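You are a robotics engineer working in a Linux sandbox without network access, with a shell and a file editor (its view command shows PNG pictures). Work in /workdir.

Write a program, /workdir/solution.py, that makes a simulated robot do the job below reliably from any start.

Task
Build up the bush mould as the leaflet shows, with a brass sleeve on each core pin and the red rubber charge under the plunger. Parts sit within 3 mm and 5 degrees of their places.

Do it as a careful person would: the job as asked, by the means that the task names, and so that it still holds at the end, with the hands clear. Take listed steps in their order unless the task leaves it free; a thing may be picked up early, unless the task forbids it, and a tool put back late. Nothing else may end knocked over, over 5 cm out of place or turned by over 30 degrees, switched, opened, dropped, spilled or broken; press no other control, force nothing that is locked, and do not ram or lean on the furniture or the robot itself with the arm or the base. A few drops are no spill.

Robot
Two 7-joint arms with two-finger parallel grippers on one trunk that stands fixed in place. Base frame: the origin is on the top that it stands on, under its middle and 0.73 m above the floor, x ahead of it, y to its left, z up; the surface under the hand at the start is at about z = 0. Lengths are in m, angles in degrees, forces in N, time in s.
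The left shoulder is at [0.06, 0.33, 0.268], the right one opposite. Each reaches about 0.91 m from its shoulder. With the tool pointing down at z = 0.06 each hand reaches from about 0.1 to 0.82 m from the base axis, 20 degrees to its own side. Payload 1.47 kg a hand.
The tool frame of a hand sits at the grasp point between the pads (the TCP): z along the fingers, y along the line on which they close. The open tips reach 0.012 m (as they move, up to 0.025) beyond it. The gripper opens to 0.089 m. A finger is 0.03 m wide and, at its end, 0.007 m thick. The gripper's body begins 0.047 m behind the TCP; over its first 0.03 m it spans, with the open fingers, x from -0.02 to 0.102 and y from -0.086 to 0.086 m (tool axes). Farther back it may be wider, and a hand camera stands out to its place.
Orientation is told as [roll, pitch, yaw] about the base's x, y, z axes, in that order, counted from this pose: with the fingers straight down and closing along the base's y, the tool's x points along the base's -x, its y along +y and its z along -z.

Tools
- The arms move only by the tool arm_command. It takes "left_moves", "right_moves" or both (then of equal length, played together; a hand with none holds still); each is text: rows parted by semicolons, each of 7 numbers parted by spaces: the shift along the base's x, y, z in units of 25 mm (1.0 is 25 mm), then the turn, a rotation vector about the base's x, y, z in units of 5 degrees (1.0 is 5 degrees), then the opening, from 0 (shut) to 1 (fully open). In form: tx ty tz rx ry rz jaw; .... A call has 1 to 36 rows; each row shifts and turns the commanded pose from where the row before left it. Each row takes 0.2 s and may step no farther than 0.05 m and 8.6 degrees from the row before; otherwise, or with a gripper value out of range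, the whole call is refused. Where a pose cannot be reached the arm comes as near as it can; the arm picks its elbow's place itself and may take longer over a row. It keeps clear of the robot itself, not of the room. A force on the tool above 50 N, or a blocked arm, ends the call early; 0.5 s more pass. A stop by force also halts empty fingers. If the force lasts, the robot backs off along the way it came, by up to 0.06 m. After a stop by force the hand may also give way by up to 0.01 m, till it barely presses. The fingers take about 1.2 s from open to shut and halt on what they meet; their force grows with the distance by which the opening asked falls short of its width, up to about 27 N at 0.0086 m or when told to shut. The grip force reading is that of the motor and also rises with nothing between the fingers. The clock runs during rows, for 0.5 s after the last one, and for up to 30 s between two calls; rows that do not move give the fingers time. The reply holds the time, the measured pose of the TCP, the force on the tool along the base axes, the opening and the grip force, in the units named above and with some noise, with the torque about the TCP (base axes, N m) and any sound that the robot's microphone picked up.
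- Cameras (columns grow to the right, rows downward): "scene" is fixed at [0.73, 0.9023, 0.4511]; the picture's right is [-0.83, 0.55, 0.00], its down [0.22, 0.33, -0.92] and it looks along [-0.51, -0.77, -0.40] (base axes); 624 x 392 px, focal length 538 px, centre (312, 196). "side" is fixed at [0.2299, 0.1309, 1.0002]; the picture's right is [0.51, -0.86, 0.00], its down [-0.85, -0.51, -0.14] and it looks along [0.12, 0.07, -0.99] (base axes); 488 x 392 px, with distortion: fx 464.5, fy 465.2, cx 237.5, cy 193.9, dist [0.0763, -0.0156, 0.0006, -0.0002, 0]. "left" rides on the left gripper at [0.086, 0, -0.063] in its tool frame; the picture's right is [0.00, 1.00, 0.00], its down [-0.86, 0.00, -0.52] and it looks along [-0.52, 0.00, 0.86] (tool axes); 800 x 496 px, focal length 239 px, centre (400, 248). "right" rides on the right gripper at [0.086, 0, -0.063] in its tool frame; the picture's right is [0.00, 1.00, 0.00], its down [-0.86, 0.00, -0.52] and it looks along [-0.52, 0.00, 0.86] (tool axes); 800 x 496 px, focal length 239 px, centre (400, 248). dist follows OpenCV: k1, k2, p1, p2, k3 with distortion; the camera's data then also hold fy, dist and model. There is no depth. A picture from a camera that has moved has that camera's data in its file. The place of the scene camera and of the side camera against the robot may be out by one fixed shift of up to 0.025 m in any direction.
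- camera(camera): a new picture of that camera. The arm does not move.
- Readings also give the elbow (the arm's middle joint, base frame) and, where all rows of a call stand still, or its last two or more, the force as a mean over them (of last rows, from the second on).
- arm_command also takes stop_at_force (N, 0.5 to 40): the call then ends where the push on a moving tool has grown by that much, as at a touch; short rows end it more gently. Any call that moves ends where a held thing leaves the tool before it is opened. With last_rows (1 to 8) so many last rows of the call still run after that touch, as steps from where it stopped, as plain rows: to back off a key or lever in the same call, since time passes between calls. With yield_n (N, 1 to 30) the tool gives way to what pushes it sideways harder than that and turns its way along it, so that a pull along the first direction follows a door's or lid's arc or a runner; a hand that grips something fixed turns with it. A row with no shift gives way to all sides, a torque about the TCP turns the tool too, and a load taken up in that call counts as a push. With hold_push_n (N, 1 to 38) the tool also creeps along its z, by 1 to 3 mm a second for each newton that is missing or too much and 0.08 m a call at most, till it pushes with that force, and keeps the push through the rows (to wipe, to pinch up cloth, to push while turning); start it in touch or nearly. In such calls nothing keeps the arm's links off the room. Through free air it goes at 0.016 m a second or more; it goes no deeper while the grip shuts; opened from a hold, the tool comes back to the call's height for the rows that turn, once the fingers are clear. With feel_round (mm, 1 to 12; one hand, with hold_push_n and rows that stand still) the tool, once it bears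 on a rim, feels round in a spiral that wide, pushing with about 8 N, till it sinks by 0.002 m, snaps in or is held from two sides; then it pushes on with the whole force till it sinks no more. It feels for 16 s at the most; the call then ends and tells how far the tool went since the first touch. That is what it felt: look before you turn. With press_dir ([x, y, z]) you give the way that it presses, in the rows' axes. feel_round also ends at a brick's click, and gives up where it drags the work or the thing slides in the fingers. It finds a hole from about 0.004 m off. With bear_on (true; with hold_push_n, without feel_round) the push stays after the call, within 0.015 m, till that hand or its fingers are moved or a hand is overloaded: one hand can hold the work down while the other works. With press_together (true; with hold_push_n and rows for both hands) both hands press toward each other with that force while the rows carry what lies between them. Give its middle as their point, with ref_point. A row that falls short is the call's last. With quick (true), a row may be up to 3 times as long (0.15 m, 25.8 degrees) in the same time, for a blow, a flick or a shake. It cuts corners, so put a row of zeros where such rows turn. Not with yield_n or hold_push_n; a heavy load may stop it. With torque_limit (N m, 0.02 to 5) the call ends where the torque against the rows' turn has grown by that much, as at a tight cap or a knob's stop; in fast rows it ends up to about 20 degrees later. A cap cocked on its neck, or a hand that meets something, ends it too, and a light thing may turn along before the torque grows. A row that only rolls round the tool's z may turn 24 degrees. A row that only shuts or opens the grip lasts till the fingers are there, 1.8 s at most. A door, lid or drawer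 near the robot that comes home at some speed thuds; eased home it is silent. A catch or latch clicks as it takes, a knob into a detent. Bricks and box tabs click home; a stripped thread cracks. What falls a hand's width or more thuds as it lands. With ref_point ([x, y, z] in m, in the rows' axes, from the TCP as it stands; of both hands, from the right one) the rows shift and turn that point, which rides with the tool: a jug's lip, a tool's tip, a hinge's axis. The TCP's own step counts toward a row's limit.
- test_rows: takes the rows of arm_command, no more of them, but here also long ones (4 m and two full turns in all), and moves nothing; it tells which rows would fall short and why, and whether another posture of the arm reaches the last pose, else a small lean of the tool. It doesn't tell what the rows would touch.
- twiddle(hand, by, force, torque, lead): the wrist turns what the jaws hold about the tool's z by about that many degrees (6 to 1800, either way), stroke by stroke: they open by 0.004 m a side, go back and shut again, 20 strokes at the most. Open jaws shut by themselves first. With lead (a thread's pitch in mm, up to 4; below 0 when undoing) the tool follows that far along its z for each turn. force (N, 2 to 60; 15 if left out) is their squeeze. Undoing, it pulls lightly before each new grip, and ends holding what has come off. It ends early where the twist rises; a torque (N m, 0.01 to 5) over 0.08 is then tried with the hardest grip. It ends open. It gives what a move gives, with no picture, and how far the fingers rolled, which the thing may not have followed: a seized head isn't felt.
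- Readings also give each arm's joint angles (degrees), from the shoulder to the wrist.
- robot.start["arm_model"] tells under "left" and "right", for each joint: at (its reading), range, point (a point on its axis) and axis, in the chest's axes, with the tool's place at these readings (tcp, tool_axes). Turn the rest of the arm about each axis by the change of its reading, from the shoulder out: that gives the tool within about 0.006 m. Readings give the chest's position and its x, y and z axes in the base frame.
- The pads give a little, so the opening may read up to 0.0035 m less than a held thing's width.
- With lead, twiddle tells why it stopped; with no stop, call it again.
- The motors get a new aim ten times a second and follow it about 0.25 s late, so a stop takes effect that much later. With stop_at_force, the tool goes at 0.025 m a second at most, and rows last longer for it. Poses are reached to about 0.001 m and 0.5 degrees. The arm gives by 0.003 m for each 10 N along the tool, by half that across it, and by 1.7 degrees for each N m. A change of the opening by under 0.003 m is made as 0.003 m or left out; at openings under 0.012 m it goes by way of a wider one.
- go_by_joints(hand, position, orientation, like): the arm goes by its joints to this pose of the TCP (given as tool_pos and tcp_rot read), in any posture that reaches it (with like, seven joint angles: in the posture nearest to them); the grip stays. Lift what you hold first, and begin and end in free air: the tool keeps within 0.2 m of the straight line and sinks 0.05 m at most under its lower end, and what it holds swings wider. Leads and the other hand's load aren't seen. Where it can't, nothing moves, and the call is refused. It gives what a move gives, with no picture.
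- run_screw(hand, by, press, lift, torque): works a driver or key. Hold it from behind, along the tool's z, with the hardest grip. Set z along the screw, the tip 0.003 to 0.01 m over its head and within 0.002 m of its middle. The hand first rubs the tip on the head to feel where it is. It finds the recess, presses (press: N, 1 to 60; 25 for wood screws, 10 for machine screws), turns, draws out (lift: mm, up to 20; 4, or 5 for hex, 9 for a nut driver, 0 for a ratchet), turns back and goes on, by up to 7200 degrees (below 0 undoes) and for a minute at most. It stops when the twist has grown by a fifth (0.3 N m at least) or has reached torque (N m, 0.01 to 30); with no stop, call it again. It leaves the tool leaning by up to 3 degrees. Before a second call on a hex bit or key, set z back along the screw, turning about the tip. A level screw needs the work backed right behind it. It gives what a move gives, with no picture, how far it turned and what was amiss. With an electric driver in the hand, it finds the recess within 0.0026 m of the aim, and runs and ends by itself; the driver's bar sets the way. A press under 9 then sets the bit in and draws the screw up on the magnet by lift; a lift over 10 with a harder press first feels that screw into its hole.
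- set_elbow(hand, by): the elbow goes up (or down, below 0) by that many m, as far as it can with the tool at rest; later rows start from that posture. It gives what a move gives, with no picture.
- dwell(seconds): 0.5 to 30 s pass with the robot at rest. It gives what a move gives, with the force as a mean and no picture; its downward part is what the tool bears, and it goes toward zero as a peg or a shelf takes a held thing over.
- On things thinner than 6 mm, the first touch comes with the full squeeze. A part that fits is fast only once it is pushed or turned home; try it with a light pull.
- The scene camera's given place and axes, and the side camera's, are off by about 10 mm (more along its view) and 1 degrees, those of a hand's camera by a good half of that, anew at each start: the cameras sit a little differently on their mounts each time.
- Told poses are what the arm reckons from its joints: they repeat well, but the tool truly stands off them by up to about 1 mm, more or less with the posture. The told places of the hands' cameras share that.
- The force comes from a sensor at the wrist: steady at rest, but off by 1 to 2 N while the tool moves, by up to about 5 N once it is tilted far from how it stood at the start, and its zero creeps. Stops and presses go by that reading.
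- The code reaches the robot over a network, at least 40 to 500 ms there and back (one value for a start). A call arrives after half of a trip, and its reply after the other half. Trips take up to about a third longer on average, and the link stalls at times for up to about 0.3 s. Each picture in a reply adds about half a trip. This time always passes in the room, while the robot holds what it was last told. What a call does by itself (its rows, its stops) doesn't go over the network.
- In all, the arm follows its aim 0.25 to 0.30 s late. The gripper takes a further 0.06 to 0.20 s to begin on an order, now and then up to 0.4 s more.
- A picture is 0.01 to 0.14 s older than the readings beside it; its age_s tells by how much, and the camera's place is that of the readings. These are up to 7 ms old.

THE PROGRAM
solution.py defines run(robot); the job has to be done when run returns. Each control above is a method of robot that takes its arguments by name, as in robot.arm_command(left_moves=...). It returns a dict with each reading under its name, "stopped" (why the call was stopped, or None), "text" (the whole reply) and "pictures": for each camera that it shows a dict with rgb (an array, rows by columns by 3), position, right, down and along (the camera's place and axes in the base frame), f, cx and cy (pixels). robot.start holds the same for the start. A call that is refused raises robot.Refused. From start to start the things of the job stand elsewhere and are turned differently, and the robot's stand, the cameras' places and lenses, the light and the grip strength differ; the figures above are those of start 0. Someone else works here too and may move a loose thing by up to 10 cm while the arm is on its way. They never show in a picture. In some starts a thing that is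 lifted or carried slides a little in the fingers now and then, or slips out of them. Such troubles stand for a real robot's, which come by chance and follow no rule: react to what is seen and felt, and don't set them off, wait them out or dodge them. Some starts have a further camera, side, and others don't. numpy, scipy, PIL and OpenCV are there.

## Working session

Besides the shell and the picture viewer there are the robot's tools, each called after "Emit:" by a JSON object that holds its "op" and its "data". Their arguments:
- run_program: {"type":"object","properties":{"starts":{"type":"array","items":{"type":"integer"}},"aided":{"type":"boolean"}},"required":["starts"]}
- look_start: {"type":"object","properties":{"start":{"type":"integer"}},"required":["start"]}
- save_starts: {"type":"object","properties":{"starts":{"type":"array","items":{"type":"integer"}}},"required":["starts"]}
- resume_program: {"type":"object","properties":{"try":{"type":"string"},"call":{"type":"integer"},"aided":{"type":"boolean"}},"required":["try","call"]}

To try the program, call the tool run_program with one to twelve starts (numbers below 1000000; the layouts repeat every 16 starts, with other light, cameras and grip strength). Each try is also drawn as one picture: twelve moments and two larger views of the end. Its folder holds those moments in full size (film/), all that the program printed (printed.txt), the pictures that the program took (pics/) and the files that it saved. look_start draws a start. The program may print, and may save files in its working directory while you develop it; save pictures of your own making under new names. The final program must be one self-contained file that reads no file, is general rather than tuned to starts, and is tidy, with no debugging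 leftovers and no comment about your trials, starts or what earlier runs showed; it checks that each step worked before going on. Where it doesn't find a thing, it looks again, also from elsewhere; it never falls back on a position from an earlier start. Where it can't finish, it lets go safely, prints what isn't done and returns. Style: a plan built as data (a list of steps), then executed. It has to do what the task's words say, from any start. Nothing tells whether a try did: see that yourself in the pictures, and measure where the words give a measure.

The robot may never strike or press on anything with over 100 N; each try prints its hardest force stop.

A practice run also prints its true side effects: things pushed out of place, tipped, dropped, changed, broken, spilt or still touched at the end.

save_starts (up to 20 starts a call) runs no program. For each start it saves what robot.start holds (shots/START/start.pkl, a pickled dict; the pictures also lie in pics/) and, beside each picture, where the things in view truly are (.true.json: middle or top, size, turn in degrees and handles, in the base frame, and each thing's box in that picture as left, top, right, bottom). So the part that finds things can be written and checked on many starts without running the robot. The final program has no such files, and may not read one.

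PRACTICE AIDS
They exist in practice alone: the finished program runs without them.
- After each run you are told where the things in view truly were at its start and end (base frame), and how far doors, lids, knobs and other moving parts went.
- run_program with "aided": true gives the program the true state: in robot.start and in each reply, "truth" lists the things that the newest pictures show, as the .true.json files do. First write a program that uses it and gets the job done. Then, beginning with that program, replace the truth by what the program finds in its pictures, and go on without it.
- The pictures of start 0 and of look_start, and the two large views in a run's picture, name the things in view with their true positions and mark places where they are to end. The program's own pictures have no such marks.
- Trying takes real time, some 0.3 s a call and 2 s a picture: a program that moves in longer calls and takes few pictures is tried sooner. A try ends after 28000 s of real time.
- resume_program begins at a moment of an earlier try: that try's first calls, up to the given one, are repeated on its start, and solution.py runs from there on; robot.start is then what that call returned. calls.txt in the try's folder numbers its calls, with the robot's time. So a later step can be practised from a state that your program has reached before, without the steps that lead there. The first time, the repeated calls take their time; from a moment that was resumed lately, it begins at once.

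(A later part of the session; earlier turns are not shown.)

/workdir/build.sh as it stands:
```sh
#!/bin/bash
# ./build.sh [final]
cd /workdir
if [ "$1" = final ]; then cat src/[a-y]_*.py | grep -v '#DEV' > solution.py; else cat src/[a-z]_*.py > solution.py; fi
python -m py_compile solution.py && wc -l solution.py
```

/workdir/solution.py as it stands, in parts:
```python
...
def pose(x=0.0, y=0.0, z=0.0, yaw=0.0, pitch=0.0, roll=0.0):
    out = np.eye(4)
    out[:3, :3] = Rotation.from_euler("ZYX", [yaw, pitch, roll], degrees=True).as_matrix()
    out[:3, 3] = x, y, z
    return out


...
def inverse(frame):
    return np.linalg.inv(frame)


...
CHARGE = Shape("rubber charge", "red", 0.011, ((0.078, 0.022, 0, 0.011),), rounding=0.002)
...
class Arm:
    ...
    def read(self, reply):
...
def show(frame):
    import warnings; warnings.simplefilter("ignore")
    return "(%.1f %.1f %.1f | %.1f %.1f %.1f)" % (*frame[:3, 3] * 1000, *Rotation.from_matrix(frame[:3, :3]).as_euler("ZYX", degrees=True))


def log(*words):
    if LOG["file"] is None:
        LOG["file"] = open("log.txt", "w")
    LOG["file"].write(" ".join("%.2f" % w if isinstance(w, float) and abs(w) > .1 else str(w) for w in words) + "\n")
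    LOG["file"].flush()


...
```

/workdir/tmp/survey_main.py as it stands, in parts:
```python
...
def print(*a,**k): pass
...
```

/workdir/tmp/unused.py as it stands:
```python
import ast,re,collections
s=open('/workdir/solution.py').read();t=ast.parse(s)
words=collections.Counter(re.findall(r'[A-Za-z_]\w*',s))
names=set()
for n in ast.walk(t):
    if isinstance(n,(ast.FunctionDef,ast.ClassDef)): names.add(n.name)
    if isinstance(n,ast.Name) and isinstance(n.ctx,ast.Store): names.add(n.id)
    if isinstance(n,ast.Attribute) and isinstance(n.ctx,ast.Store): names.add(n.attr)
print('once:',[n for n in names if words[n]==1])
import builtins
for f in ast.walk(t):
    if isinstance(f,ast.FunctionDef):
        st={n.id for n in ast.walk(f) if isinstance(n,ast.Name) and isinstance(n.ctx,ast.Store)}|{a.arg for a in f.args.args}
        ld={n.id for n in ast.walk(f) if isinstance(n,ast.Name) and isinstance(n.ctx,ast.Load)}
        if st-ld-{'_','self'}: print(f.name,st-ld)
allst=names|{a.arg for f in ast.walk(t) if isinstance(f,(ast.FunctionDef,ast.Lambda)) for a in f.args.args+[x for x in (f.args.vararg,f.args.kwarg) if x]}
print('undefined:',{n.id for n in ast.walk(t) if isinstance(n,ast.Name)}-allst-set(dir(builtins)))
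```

Emit:
{"op": "resume_program", "data": {"try": "039_start2010", "call": 20}}

```text
start 2010: the program ran to its end; ended at 720 s after 187 calls; force stops 0; side effects: none; picture: runs/046_start2010/film.png
truly, at the start (base frame, m): mould base middle [0.329, 0.233, 0.014], turned -134.0 degrees; core pin middle [0.256, 0.057, 0.026], turned 112.0 degrees; core pin middle [0.216, 0.041, 0.026], turned 112.0 degrees; core pin middle [0.177, 0.026, 0.026], turned 112.0 degrees; guide pin middle [0.259, 0.009, 0.036], turned 112.0 degrees; guide pin middle [0.207, -0.012, 0.036], turned 112.0 degrees; brass sleeve middle [0.255, 0.272, 0.013], turned -47.0 degrees; brass sleeve middle [0.419, 0.325, 0.013], turned 16.0 degrees; brass sleeve middle [0.388, 0.127, 0.013], turned 32.0 degrees; cavity plate middle [0.252, 0.447, 0.013], turned 66.0 degrees; transfer pot middle [0.59, 0.28, 0.012], turned 67.0 degrees; rubber charge middle [0.446, 0.19, 0.006], turned 117.0 degrees; mould plunger middle [0.486, 0.41, 0.014], turned 30.0 degrees; mould leaflet middle [0.583, 0.001, 0.133], turned -139.0 degrees; pin block middle [0.225, 0.02, 0.009], turned -158.0 degrees; rubber puck middle [0.548, 0.513, 0.006], turned 135.0 degrees
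truly, at the end (base frame, m): mould base middle [0.329, 0.233, 0.014], turned -134.0 degrees; core pin middle [0.256, 0.057, 0.026], turned 112.0 degrees; core pin middle [0.216, 0.041, 0.026], turned 112.0 degrees; core pin middle [0.177, 0.026, 0.026], turned 112.0 degrees; guide pin middle [0.259, 0.009, 0.036], turned 112.0 degrees; guide pin middle [0.207, -0.012, 0.036], turned 112.0 degrees; brass sleeve middle [0.255, 0.272, 0.013], turned -47.0 degrees; brass sleeve middle [0.419, 0.325, 0.013], turned 16.0 degrees; brass sleeve middle [0.388, 0.127, 0.013], turned 32.0 degrees; cavity plate middle [0.252, 0.447, 0.013], turned 66.0 degrees; transfer pot middle [0.59, 0.28, 0.012], turned 67.0 degrees; rubber charge middle [0.446, 0.19, 0.006], turned 117.0 degrees; mould plunger middle [0.394, 0.605, 0.014], turned 41.0 degrees
flip (399.9 585.9 27.0 | -80.8 0.0 180.0)
  after fetch (431.9 524.9 -0.0 | 19.4 0.0 0.0)
flip (385.0 599.8 27.0 | 159.0 0.0 180.0)
  after fetch (430.0 524.6 0.0 | 19.8 0.0 0.0)
side (386.7 614.9 12.9 | -140.1 0.0 67.6)
  after fetch (394.4 605.0 0.0 | 40.1 0.0 0.0)
left: ['core pin 1', 'core pin 2', 'core pin 3', 'sleeve 1', 'sleeve 2', 'sleeve 3', 'guide pin 1', 'guide pin 2', 'cavity plate', 'transfer pot', 'rubber charge', 'plunger']
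```

```bash
cd /workdir; grep -A4 "UNWIND\|REFUSED" runs/046*/log.txt | cut -c1-150; grep -c SOUND runs/046*/log.txt;  grep "^seek\|^close\|STATE\|^grip\|put down" runs/046*/log.txt | cut -c1-130
```

```text
UNWIND [25.0, -35.0, -84.0, 150.0, 15.0, 27.0, -94.0]
    439.8 l (362.8 607.0 227.5 | 159.3 41.9 -0.2) F[0.8, 0.5, -2.3] T[-0.08, 0.13, -0.08] w42.1 g22 j[-62, 144, -82] 
    443.1 l (318.3 566.0 419.9 | 159.3 41.8 -0.3) F[1.1, 0.2, -3.0] T[-0.08, 0.09, -0.06] w42.1 g22 j[-39, 128, -62] 
    445.3 l (319.1 566.1 419.9 | -137.6 -0.1 0.1) F[0.7, 0.6, -1.7] T[-0.09, 0.13, 0.0] w42.1 g22 j[-1, 107, 0] 
    448.6 l (398.3 512.2 170.5 | -159.3 -53.3 -1.0) F[-0.5, -0.3, -1.8] T[0.07, -0.13, 0.0] w42.1 g21 j[5, 88, -3] 
0
grip left 0.0014361743030789458 (-20.0 0.0 26.4 | 0.0 -30.0 0.0) 0.042 0.056 0.0
put down (409.6 528.3 57.5 | -79.8 70.5 -179.9)
seek plunger [400, 586, 14]l 0.54*0.69 [406, 595, 14]u 0.32*0.56 [399, 597, 14]l 0.31*0.53
close plunger [400, 586, 14]l 0.56*0.66 [401, 593, 14]u 0.34*0.54 [406, 580, 14]u 0.27*0.50
STATE flip (399.9 585.9 27.0 | -80.8 0.0 180.0)
grip left 0.66 (-12.0 0.0 9.8 | 180.0 -42.0 180.0) 0.042 0.058 0.0
put down (394.2 510.3 50.6 | -156.3 84.7 3.7)
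seek plunger [432, 524, 13]u 0.51*0.75 [439, 522, 14]l 0.24*0.52 [286, 478, 44]l 0.27*0.45
close plunger [432, 525, 14]u 0.55*0.75 [439, 522, 14]l 0.28*0.52 [446, 530, 14]u 0.15*0.62
STATE   after fetch (431.9 524.9 -0.0 | 19.4 0.0 0.0)
grip left 0.0002509994566270837 (-20.0 0.0 26.4 | 0.0 -30.0 0.0) 0.042 0.056 0.0
put down (330.9 618.2 60.1 | 159.4 70.7 179.5)
seek plunger [385, 599, 14]l 0.56*0.66 [384, 600, 14]u 0.40*0.60 [380, 609, 13]u 0.33*0.51
close plunger [385, 600, 14]l 0.57*0.64 [385, 600, 14]u 0.41*0.60 [398, 595, 14]l 0.31*0.50
STATE flip (385.0 599.8 27.0 | 159.0 0.0 180.0)
grip left 0.66 (-12.0 0.0 9.8 | 180.0 -42.0 180.0) 0.042 0.058 0.0
put down (395.3 510.5 51.0 | -158.8 85.0 1.2)
seek plunger [430, 524, 13]u 0.54*0.76 [438, 520, 14]l 0.26*0.53 [415, 519, 14]u 0.22*0.60
close plunger [430, 525, 14]u 0.53*0.74 [437, 522, 14]l 0.27*0.53 [427, 516, 14]l 0.26*0.45
STATE   after fetch (430.0 524.6 0.0 | 19.8 0.0 0.0)
grip left 0.0007739047452095162 (0.0 0.0 28.0 | 0.0 0.0 0.0) 0.042 0.056 0.0
put down (387.1 611.2 10.2 | -140.0 0.2 51.9)
seek plunger [379, 625, 18]l 0.53*0.65 [371, 624, 13]u 0.29*0.55 [381, 622, 14]l 0.29*0.52
close plunger [379, 624, 18]l 0.49*0.65 [374, 626, 14]u 0.28*0.54 [380, 621, 14]l 0.29*0.51
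STATE side (386.7 614.9 12.9 | -140.1 0.0 67.6)
seek plunger [395, 605, 13]u 0.65*0.75 [403, 604, 14]l 0.27*0.49 [392, 606, 14]l 0.25*0.45
close plunger [394, 605, 13]u 0.55*0.77 [398, 600, 14]l 0.24*0.51 [407, 592, 18]l 0.24*0.44
STATE   after fetch (394.4 605.0 0.0 | 40.1 0.0 0.0)
```

View /workdir/runs/046_start2010/film.png

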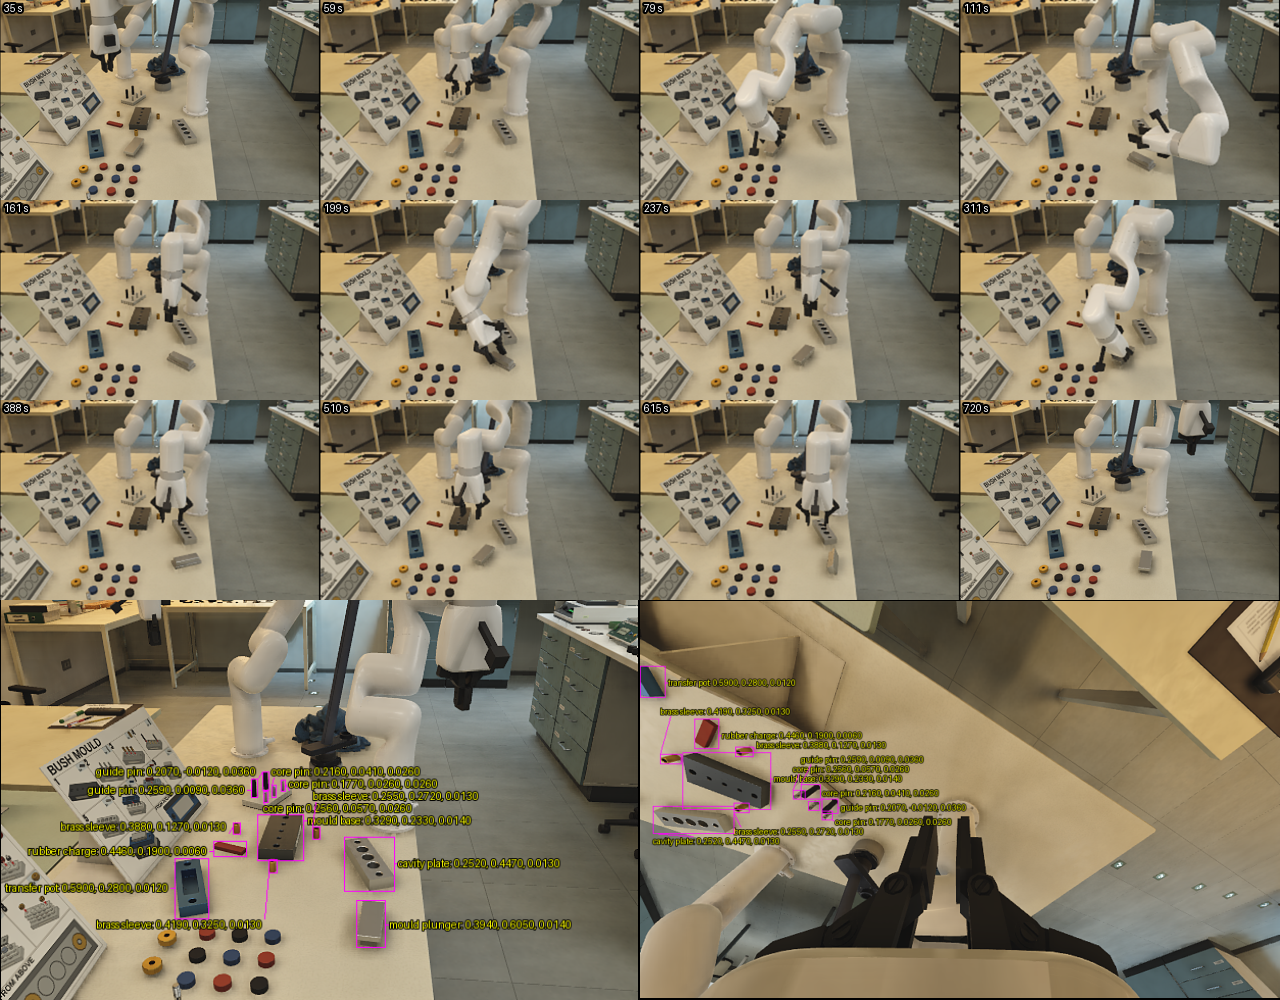

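```bash
cd /workdir; python tmp/resume.py 042_start2015 "==== done: transfer pot"; cat >> solution.py <<'E'


def HOOK(job):
    bench = job.bench
    true_target, check = bench.target, job.check_place
    bench.target = lambda step: true_target(step) @ pose(0.004 if step.shape is CHARGE else 0, 0.001 if step.shape is CHARGE else 0)
    def check_place(step, thing, views):
        bench.target = true_target
        check(step, thing, views)
    job.check_place = check_place
    slide = job.slide
    def logged(thing, targets, floor=0.0):
        print("slide from", show(inverse(targets[0]) @ thing.pose)); log("SLIDE"); slide(thing, targets, floor)
    job.slide = logged
E
```

```text
2115 solution.py
try 042_start2015 call 378 time 1032.3
```

Emit:
{"op": "resume_program", "data": {"try": "042_start2015", "call": 378}}

```text
start 2015: the program ran to its end; ended at 1279 s after 93 calls; force stops 0; side effects: none; picture: runs/047_start2015/film.png
truly, at the start (base frame, m): mould base middle [0.541, 0.151, 0.014], turned 21.0 degrees; core pin middle [0.529, 0.013, 0.026], turned 91.0 degrees; core pin middle [0.487, 0.012, 0.026], turned 91.0 degrees; core pin middle [0.445, 0.011, 0.026], turned 91.0 degrees; guide pin middle [0.516, -0.033, 0.036], turned 91.0 degrees; guide pin middle [0.46, -0.035, 0.036], turned 91.0 degrees; brass sleeve middle [0.594, -0.06, 0.013], turned 82.0 degrees; brass sleeve middle [0.312, 0.016, 0.013], turned -114.0 degrees; brass sleeve middle [0.402, -0.113, 0.013], turned 113.0 degrees; cavity plate middle [0.721, -0.008, 0.013], turned 180.0 degrees; transfer pot middle [0.735, -0.102, 0.012], turned -1.0 degrees; rubber charge middle [0.347, 0.194, 0.006], turned 43.0 degrees; mould plunger middle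 [0.733, 0.075, 0.014], turned 157.0 degrees; pin block middle [0.487, -0.011, 0.009], turned -179.0 degrees; mould leaflet middle [0.645, -0.255, 0.133], turned 178.0 degrees
truly, at the end (base frame, m): mould base middle [0.541, 0.15, 0.014], turned 22.0 degrees; core pin middle [0.509, 0.138, 0.032], turned 145.0 degrees; core pin middle [0.541, 0.15, 0.032], turned 123.0 degrees; core pin middle [0.572, 0.163, 0.032], turned 125.0 degrees; guide pin middle [0.477, 0.125, 0.042], turned 78.0 degrees; guide pin middle [0.606, 0.176, 0.042], turned 123.0 degrees; brass sleeve middle [0.509, 0.138, 0.041], turned 134.0 degrees; brass sleeve middle [0.541, 0.15, 0.041], turned -46.0 degrees; brass sleeve middle [0.572, 0.163, 0.041], turned 166.0 degrees; cavity plate middle [0.541, 0.151, 0.041], turned -159.0 degrees; transfer pot middle [0.542, 0.151, 0.066], turned 22.0 degrees; rubber charge middle [0.543, 0.151, 0.065], turned 21.0 degrees; mould plunger middle [0.543, 0.151, 0.084], turned -158.0 degrees
slide from (3.1 1.9 0.3 | -0.3 -0.2 -0.1)
left: []
```

```bash
cd /workdir; grep "in socket" runs/047*/log.txt | cut -c1-150; ./build.sh final; awk 'length>120' solution.py; python tmp/unused.py; grep -n "DEV\|log(\|open(\|pickle" solution.py; python -m pyflakes solution.py 2>/dev/null; python -c "import ast;ast.parse(open('solution.py').read())"; cp solution.py tmp/final_v4.py; rm -rf src_v10; cp -r src src_v10
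```

```text
in socket rubber charge (3.1 1.9 -0.0 | -0.5 0.1 0.1) 0.76 (3.2 1.9 0.1 | -0.5 0.2 0.1) 0.77
in socket rubber charge (3.2 1.8 0.2 | -0.3 0.0 0.2) 0.77 (3.2 1.8 0.2 | -0.3 0.0 0.3) 0.77
in socket rubber charge (3.1 1.9 0.3 | -0.3 -0.2 -0.1) 0.75 (3.0 1.9 0.2 | -0.3 -0.2 -0.0) 0.75
in socket rubber charge (0.3 0.4 0.2 | -0.3 -0.2 0.2) 0.71 (0.3 0.4 0.3 | -0.3 -0.1 0.3) 0.72
in socket rubber charge (0.4 0.3 0.4 | -0.4 -0.2 0.1) 0.74 (0.4 0.3 0.3 | -0.4 -0.2 0.3) 0.74
in socket rubber charge (0.1 0.0 0.7 | 0.2 -0.2 -0.0) 0.88 (0.0 0.0 0.7 | 0.2 -0.3 -0.0) 0.89
in socket plunger (0.6 -1.0 0.6 | 0.3 0.8 0.1) 0.71 (0.2 -1.3 0.9 | 0.4 2.8 -0.2) 0.69
2011 solution.py
once: []
undefined: {'cv2', 'replace', 'field', 'setback', 'Rotation', 'np', 'dataclass', 'refusal', 'itertools'}
927:                tones = np.log((view.sample(pixels) + 15) / (bench + 15))
```

Emit:
{"op": "run_program", "data": {"starts": [3000,3001,3002,3003,3004,3005,3006,3007]}}

```text
start 3000: the program ran to its end; ended at 714 s after 374 calls; force stops 0; side effects: none; picture: runs/048_start3000/film.png
truly, at the start (base frame, m): mould base middle [0.384, 0.418, 0.014], turned 68.0 degrees; core pin middle [0.266, 0.237, 0.026], turned 120.0 degrees; core pin middle [0.229, 0.216, 0.026], turned 120.0 degrees; core pin middle [0.193, 0.194, 0.026], turned 120.0 degrees; guide pin middle [0.277, 0.19, 0.036], turned 120.0 degrees; guide pin middle [0.228, 0.162, 0.036], turned 120.0 degrees; brass sleeve middle [0.334, 0.113, 0.013], turned -42.0 degrees; brass sleeve middle [0.447, 0.266, 0.013], turned 105.0 degrees; brass sleeve middle [0.444, 0.315, 0.013], turned -42.0 degrees; cavity plate middle [0.537, 0.398, 0.013], turned -132.0 degrees; transfer pot middle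 [0.671, 0.358, 0.012], turned 79.0 degrees; rubber charge middle [0.536, 0.17, 0.006], turned 39.0 degrees; mould plunger middle [0.377, 0.598, 0.014], turned 61.0 degrees; mould leaflet middle [0.674, 0.065, 0.133], turned -134.0 degrees; pin block middle [0.241, 0.196, 0.009], turned -150.0 degrees; rubber puck middle [0.619, 0.583, 0.006], turned 135.0 degrees
truly, at the end (base frame, m): mould base middle [0.384, 0.418, 0.014], turned 68.0 degrees; core pin middle [0.371, 0.387, 0.032], turned 174.0 degrees; core pin middle [0.384, 0.418, 0.032], turned -150.0 degrees; core pin middle [0.397, 0.45, 0.032], turned -153.0 degrees; guide pin middle [0.358, 0.354, 0.042], turned 144.0 degrees; guide pin middle [0.409, 0.482, 0.042], turned -157.0 degrees; brass sleeve middle [0.397, 0.45, 0.041], turned 71.0 degrees; brass sleeve middle [0.384, 0.419, 0.041], turned 179.0 degrees; brass sleeve middle [0.371, 0.387, 0.041], turned 9.0 degrees; cavity plate middle [0.384, 0.419, 0.041], turned -112.0 degrees; transfer pot middle [0.384, 0.419, 0.066], turned 68.0 degrees; rubber charge middle [0.384, 0.419, 0.065], turned 68.0 degrees; mould plunger middle [0.384, 0.418, 0.084], turned -112.0 degrees
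plunger: the rubber charge has shifted
The mould is built.

start 3001: the program ran to its end; ended at 622 s after 326 calls; force stops 0; side effects: none; picture: runs/048_start3001/film.png
truly, at the start (base frame, m): mould base middle [0.494, 0.26, 0.014], turned -141.0 degrees; core pin middle [0.361, 0.172, 0.026], turned 105.0 degrees; core pin middle [0.32, 0.161, 0.026], turned 105.0 degrees; core pin middle [0.28, 0.15, 0.026], turned 105.0 degrees; guide pin middle [0.359, 0.124, 0.036], turned 105.0 degrees; guide pin middle [0.305, 0.109, 0.036], turned 105.0 degrees; brass sleeve middle [0.436, 0.33, 0.013], turned -2.0 degrees; brass sleeve middle [0.33, 0.292, 0.013], turned 159.0 degrees; brass sleeve middle [0.176, 0.037, 0.013], turned -18.0 degrees; cavity plate middle [0.539, 0.514, 0.013], turned 129.0 degrees; transfer pot middle [0.587, 0.211, 0.012], turned 43.0 degrees; rubber charge middle [0.195, 0.305, 0.006], turned 55.0 degrees; mould plunger middle [0.392, 0.451, 0.014], turned 122.0 degrees; pin block middle [0.326, 0.139, 0.009], turned -165.0 degrees; mould leaflet middle [0.595, -0.017, 0.133], turned -135.0 degrees; rubber puck middle [0.619, 0.583, 0.006], turned 135.0 degrees
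truly, at the end (base frame, m): mould base middle [0.494, 0.26, 0.014], turned -141.0 degrees; core pin middle [0.468, 0.238, 0.032], turned 161.0 degrees; core pin middle [0.495, 0.259, 0.032], turned 144.0 degrees; core pin middle [0.521, 0.281, 0.032], turned 164.0 degrees; guide pin middle [0.441, 0.216, 0.042], turned 98.0 degrees; guide pin middle [0.549, 0.303, 0.042], turned 160.0 degrees; brass sleeve middle [0.468, 0.238, 0.041], turned 36.0 degrees; brass sleeve middle [0.495, 0.259, 0.041], turned -148.0 degrees; brass sleeve middle [0.521, 0.281, 0.041], turned 108.0 degrees; cavity plate middle [0.495, 0.26, 0.041], turned -141.0 degrees; transfer pot middle [0.495, 0.259, 0.066], turned 39.0 degrees; rubber charge middle [0.496, 0.26, 0.065], turned 39.0 degrees; mould plunger middle [0.496, 0.259, 0.084], turned -141.0 degrees
The mould is built.

start 3002: the program ran to its end; ended at 658 s after 325 calls; force stops 0; side effects: none; picture: runs/048_start3002/film.png
truly, at the start (base frame, m): mould base middle [0.329, 0.233, 0.014], turned -134.0 degrees; core pin middle [0.256, 0.057, 0.026], turned 112.0 degrees; core pin middle [0.216, 0.041, 0.026], turned 112.0 degrees; core pin middle [0.177, 0.026, 0.026], turned 112.0 degrees; guide pin middle [0.259, 0.009, 0.036], turned 112.0 degrees; guide pin middle [0.207, -0.012, 0.036], turned 112.0 degrees; brass sleeve middle [0.255, 0.272, 0.013], turned -47.0 degrees; brass sleeve middle [0.419, 0.325, 0.013], turned 16.0 degrees; brass sleeve middle [0.388, 0.127, 0.013], turned 32.0 degrees; cavity plate middle [0.252, 0.447, 0.013], turned 66.0 degrees; transfer pot middle [0.59, 0.28, 0.012], turned 67.0 degrees; rubber charge middle [0.446, 0.19, 0.006], turned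 117.0 degrees; mould plunger middle [0.486, 0.41, 0.014], turned 30.0 degrees; mould leaflet middle [0.583, 0.001, 0.133], turned -139.0 degrees; pin block middle [0.225, 0.02, 0.009], turned -158.0 degrees; rubber puck middle [0.548, 0.513, 0.006], turned 135.0 degrees
truly, at the end (base frame, m): mould base middle [0.329, 0.233, 0.014], turned -134.0 degrees; core pin middle [0.305, 0.208, 0.032], turned 137.0 degrees; core pin middle [0.329, 0.233, 0.032], turned -172.0 degrees; core pin middle [0.353, 0.257, 0.032], turned -165.0 degrees; guide pin middle [0.28, 0.183, 0.042], turned 123.0 degrees; guide pin middle [0.377, 0.282, 0.042], turned 149.0 degrees; brass sleeve middle [0.305, 0.209, 0.041], turned 25.0 degrees; brass sleeve middle [0.353, 0.257, 0.041], turned 69.0 degrees; brass sleeve middle [0.328, 0.233, 0.041], turned 114.0 degrees; cavity plate middle [0.328, 0.232, 0.041], turned 45.0 degrees; transfer pot middle [0.328, 0.233, 0.066], turned 45.0 degrees; rubber charge middle [0.329, 0.234, 0.065], turned -134.0 degrees; mould plunger middle [0.327, 0.233, 0.084], turned 46.0 degrees
cavity plate: the cavity plate isn't where it was
The mould is built.

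start 3003: the program ran to its end; ended at 645 s after 328 calls; force stops 0; side effects: none; picture: runs/048_start3003/film.png
truly, at the start (base frame, m): mould base middle [0.38, 0.252, 0.014], turned 29.0 degrees; core pin middle [0.311, 0.128, 0.026], turned 131.0 degrees; core pin middle [0.279, 0.101, 0.026], turned 131.0 degrees; core pin middle [0.248, 0.073, 0.026], turned 131.0 degrees; guide pin middle [0.331, 0.084, 0.036], turned 131.0 degrees; guide pin middle [0.288, 0.047, 0.036], turned 131.0 degrees; brass sleeve middle [0.489, 0.185, 0.013], turned -124.0 degrees; brass sleeve middle [0.095, 0.155, 0.013], turned -171.0 degrees; brass sleeve middle [0.422, 0.072, 0.013], turned -64.0 degrees; cavity plate middle [0.54, 0.393, 0.013], turned -127.0 degrees; transfer pot middle [0.615, 0.273, 0.012], turned -126.0 degrees; rubber charge middle [0.355, 0.377, 0.006], turned -163.0 degrees; mould plunger middle [0.433, 0.538, 0.014], turned -108.0 degrees; mould leaflet middle [0.657, 0.055, 0.133], turned -133.0 degrees; pin block middle [0.295, 0.083, 0.009], turned -139.0 degrees; rubber puck middle [0.583, 0.548, 0.006], turned 135.0 degrees
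truly, at the end (base frame, m): mould base middle [0.38, 0.252, 0.014], turned 29.0 degrees; core pin middle [0.35, 0.236, 0.032], turned 150.0 degrees; core pin middle [0.38, 0.252, 0.032], turned 178.0 degrees; core pin middle [0.41, 0.269, 0.032], turned 179.0 degrees; guide pin middle [0.32, 0.218, 0.042], turned 130.0 degrees; guide pin middle [0.441, 0.285, 0.042], turned 177.0 degrees; brass sleeve middle [0.351, 0.236, 0.041], turned -83.0 degrees; brass sleeve middle [0.41, 0.269, 0.041], turned -67.0 degrees; brass sleeve middle [0.38, 0.252, 0.041], turned -3.0 degrees; cavity plate middle [0.38, 0.251, 0.041], turned -151.0 degrees; transfer pot middle [0.381, 0.251, 0.066], turned -151.0 degrees; rubber charge middle [0.381, 0.251, 0.065], turned -150.0 degrees; mould plunger middle [0.381, 0.25, 0.084], turned -151.0 degrees
The mould is built.

start 3004: the program ran to its end; ended at 691 s after 358 calls; force stops 0; side effects: none; picture: runs/048_start3004/film.png
truly, at the start (base frame, m): mould base middle [0.469, 0.18, 0.014], turned 143.0 degrees; core pin middle [0.3, 0.041, 0.026], turned 156.0 degrees; core pin middle [0.283, 0.003, 0.026], turned 156.0 degrees; core pin middle [0.265, -0.036, 0.026], turned 156.0 degrees; guide pin middle [0.336, 0.009, 0.036], turned 156.0 degrees; guide pin middle [0.313, -0.042, 0.036], turned 156.0 degrees; brass sleeve middle [0.135, 0.187, 0.013], turned -1.0 degrees; brass sleeve middle [0.366, 0.244, 0.013], turned 149.0 degrees; brass sleeve middle [0.341, 0.216, 0.013], turned 130.0 degrees; cavity plate middle [0.509, 0.379, 0.013], turned -109.0 degrees; transfer pot middle [0.613, 0.296, 0.012], turned -151.0 degrees; rubber charge middle [0.187, 0.306, 0.006], turned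 -33.0 degrees; mould plunger middle [0.257, 0.166, 0.014], turned -33.0 degrees; mould leaflet middle [0.609, 0.001, 0.133], turned -136.0 degrees; pin block middle [0.304, -0.007, 0.009], turned -114.0 degrees; rubber puck middle [0.548, 0.513, 0.006], turned 135.0 degrees
truly, at the end (base frame, m): mould base middle [0.469, 0.18, 0.014], turned 143.0 degrees; core pin middle [0.496, 0.16, 0.032], turned 173.0 degrees; core pin middle [0.469, 0.18, 0.032], turned -158.0 degrees; core pin middle [0.441, 0.201, 0.032], turned -161.0 degrees; guide pin middle [0.524, 0.139, 0.042], turned -167.0 degrees; guide pin middle [0.414, 0.222, 0.042], turned -170.0 degrees; brass sleeve middle [0.441, 0.2, 0.041], turned 30.0 degrees; brass sleeve middle [0.496, 0.16, 0.041], turned 76.0 degrees; brass sleeve middle [0.469, 0.18, 0.041], turned 123.0 degrees; cavity plate middle [0.469, 0.181, 0.041], turned 143.0 degrees; transfer pot middle [0.47, 0.18, 0.066], turned 143.0 degrees; rubber charge middle [0.47, 0.18, 0.065], turned -37.0 degrees; mould plunger middle [0.469, 0.18, 0.084], turned -36.0 degrees
cavity plate: the cavity plate isn't where it was
rubber charge: there is no room for the hand
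The mould is built.

start 3005: the program ran to its end; ended at 815 s after 383 calls; force stops 0; side effects: none; picture: runs/048_start3005/film.png
truly, at the start (base frame, m): mould base middle [0.554, -0.016, 0.014], turned -31.0 degrees; core pin middle [0.398, 0.074, 0.026], turned 95.0 degrees; core pin middle [0.356, 0.07, 0.026], turned 95.0 degrees; core pin middle [0.315, 0.066, 0.026], turned 95.0 degrees; guide pin middle [0.389, 0.027, 0.036], turned 95.0 degrees; guide pin middle [0.333, 0.021, 0.036], turned 95.0 degrees; brass sleeve middle [0.356, -0.035, 0.013], turned -144.0 degrees; brass sleeve middle [0.56, 0.157, 0.013], turned 16.0 degrees; brass sleeve middle [0.444, 0.169, 0.013], turned -159.0 degrees; cavity plate middle [0.607, 0.25, 0.013], turned 19.0 degrees; transfer pot middle [0.771, -0.017, 0.012], turned -19.0 degrees; rubber charge middle [0.425, 0.225, 0.006], turned 29.0 degrees; mould plunger middle [0.808, 0.194, 0.014], turned -95.0 degrees; pin block middle [0.359, 0.047, 0.009], turned -175.0 degrees; mould leaflet middle [0.636, -0.238, 0.133], turned -179.0 degrees
truly, at the end (base frame, m): mould base middle [0.554, -0.016, 0.014], turned -31.0 degrees; core pin middle [0.583, -0.034, 0.032], turned 134.0 degrees; core pin middle [0.554, -0.017, 0.032], turned 104.0 degrees; core pin middle [0.525, 0.001, 0.032], turned 103.0 degrees; guide pin middle [0.613, -0.052, 0.042], turned 104.0 degrees; guide pin middle [0.495, 0.019, 0.042], turned 115.0 degrees; brass sleeve middle [0.554, -0.017, 0.041], turned -144.0 degrees; brass sleeve middle [0.584, -0.034, 0.041], turned -12.0 degrees; brass sleeve middle [0.525, 0.001, 0.041], turned -160.0 degrees; cavity plate middle [0.554, -0.017, 0.041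], turned -31.0 degrees; transfer pot middle [0.554, -0.016, 0.066], turned -31.0 degrees; rubber charge middle [0.555, -0.017, 0.065], turned -31.0 degrees; mould plunger middle [0.555, -0.016, 0.084], turned -31.0 degrees
sleeve 2: the brass sleeve isn't where it was
The mould is built.

start 3006: the program ran to its end; ended at 864 s after 416 calls; force stops 0; side effects: none; picture: runs/048_start3006/film.png
truly, at the start (base frame, m): mould base middle [0.375, 0.206, 0.014], turned 28.0 degrees; core pin middle [0.263, 0.096, 0.026], turned 138.0 degrees; core pin middle [0.235, 0.065, 0.026], turned 138.0 degrees; core pin middle [0.207, 0.033, 0.026], turned 138.0 degrees; guide pin middle [0.288, 0.055, 0.036], turned 138.0 degrees; guide pin middle [0.251, 0.013, 0.036], turned 138.0 degrees; brass sleeve middle [0.371, -0.01, 0.013], turned 96.0 degrees; brass sleeve middle [0.255, 0.35, 0.013], turned -66.0 degrees; brass sleeve middle [0.196, 0.175, 0.013], turned 128.0 degrees; cavity plate middle [0.556, 0.31, 0.013], turned 134.0 degrees; transfer pot middle [0.445, 0.101, 0.012], turned -130.0 degrees; rubber charge middle [0.163, 0.255, 0.006], turned 67.0 degrees; mould plunger middle [0.365, 0.46, 0.014], turned -18.0 degrees; mould leaflet middle [0.563, -0.012, 0.133], turned -133.0 degrees; rubber puck middle [0.548, 0.513, 0.006], turned 135.0 degrees; rubber puck middle [0.59, 0.47, 0.006], turned 135.0 degrees
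truly, at the end (base frame, m): mould base middle [0.375, 0.206, 0.014], turned 28.0 degrees; core pin middle [0.345, 0.191, 0.032], turned 151.0 degrees; core pin middle [0.375, 0.206, 0.032], turned 172.0 degrees; core pin middle [0.405, 0.222, 0.032], turned -167.0 degrees; guide pin middle [0.314, 0.174, 0.042], turned 147.0 degrees; guide pin middle [0.436, 0.238, 0.042], turned -167.0 degrees; brass sleeve middle [0.375, 0.207, 0.041], turned -132.0 degrees; brass sleeve middle [0.406, 0.222, 0.041], turned 50.0 degrees; brass sleeve middle [0.345, 0.191, 0.041], turned -161.0 degrees; cavity plate middle [0.375, 0.206, 0.041], turned -152.0 degrees; transfer pot middle [0.375, 0.206, 0.066], turned 28.0 degrees; rubber charge middle [0.375, 0.205, 0.065], turned -152.0 degrees; mould plunger middle [0.375, 0.206, 0.084], turned 28.0 degrees
sleeve 2: the part has slipped out of the fingers
cavity plate: the cavity plate isn't where it was
transfer pot: the part has slipped out of the fingers
The mould is built.

start 3007: the program ran to its end; ended at 736 s after 361 calls; force stops 0; side effects: none; picture: runs/048_start3007/film.png
truly, at the start (base frame, m): mould base middle [0.541, 0.151, 0.014], turned 21.0 degrees; core pin middle [0.529, 0.013, 0.026], turned 91.0 degrees; core pin middle [0.487, 0.012, 0.026], turned 91.0 degrees; core pin middle [0.445, 0.011, 0.026], turned 91.0 degrees; guide pin middle [0.516, -0.033, 0.036], turned 91.0 degrees; guide pin middle [0.46, -0.035, 0.036], turned 91.0 degrees; brass sleeve middle [0.594, -0.061, 0.013], turned 82.0 degrees; brass sleeve middle [0.312, 0.016, 0.013], turned -114.0 degrees; brass sleeve middle [0.402, -0.114, 0.013], turned 113.0 degrees; cavity plate middle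 [0.721, -0.008, 0.013], turned 180.0 degrees; transfer pot middle [0.735, -0.103, 0.012], turned -1.0 degrees; rubber charge middle [0.348, 0.194, 0.006], turned 43.0 degrees; mould plunger middle [0.733, 0.075, 0.014], turned 157.0 degrees; pin block middle [0.487, -0.011, 0.009], turned -179.0 degrees; mould leaflet middle [0.645, -0.256, 0.133], turned 178.0 degrees
truly, at the end (base frame, m): mould base middle [0.542, 0.151, 0.014], turned 21.0 degrees; core pin middle [0.51, 0.138, 0.032], turned 142.0 degrees; core pin middle [0.542, 0.15, 0.032], turned 124.0 degrees; core pin middle [0.573, 0.163, 0.032], turned 126.0 degrees; guide pin middle [0.477, 0.126, 0.042], turned 125.0 degrees; guide pin middle [0.606, 0.175, 0.042], turned 142.0 degrees; brass sleeve middle [0.51, 0.138, 0.041], turned 89.0 degrees; brass sleeve middle [0.542, 0.15, 0.041], turned -47.0 degrees; brass sleeve middle [0.574, 0.163, 0.041], turned 165.0 degrees; cavity plate middle [0.542, 0.15, 0.041], turned -159.0 degrees; transfer pot middle [0.542, 0.15, 0.066], turned 21.0 degrees; rubber charge middle [0.542, 0.15, 0.065], turned 21.0 degrees; mould plunger middle [0.542, 0.15, 0.084], turned -159.0 degrees
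sleeve 1: the part has slipped out of the fingers
The mould is built.
```

```bash
cd /workdir && cmp solution.py tmp/final_v4.py && echo same && wc solution.py && ls
```

```text
same
  2011  11891 101375 solution.py
__pycache__
build.sh
pics
runs
shots
solution.py
src
src_v10
src_v3
src_v4
src_v5
src_v6
src_v7
src_v8
src_v9
start0
tmp
```

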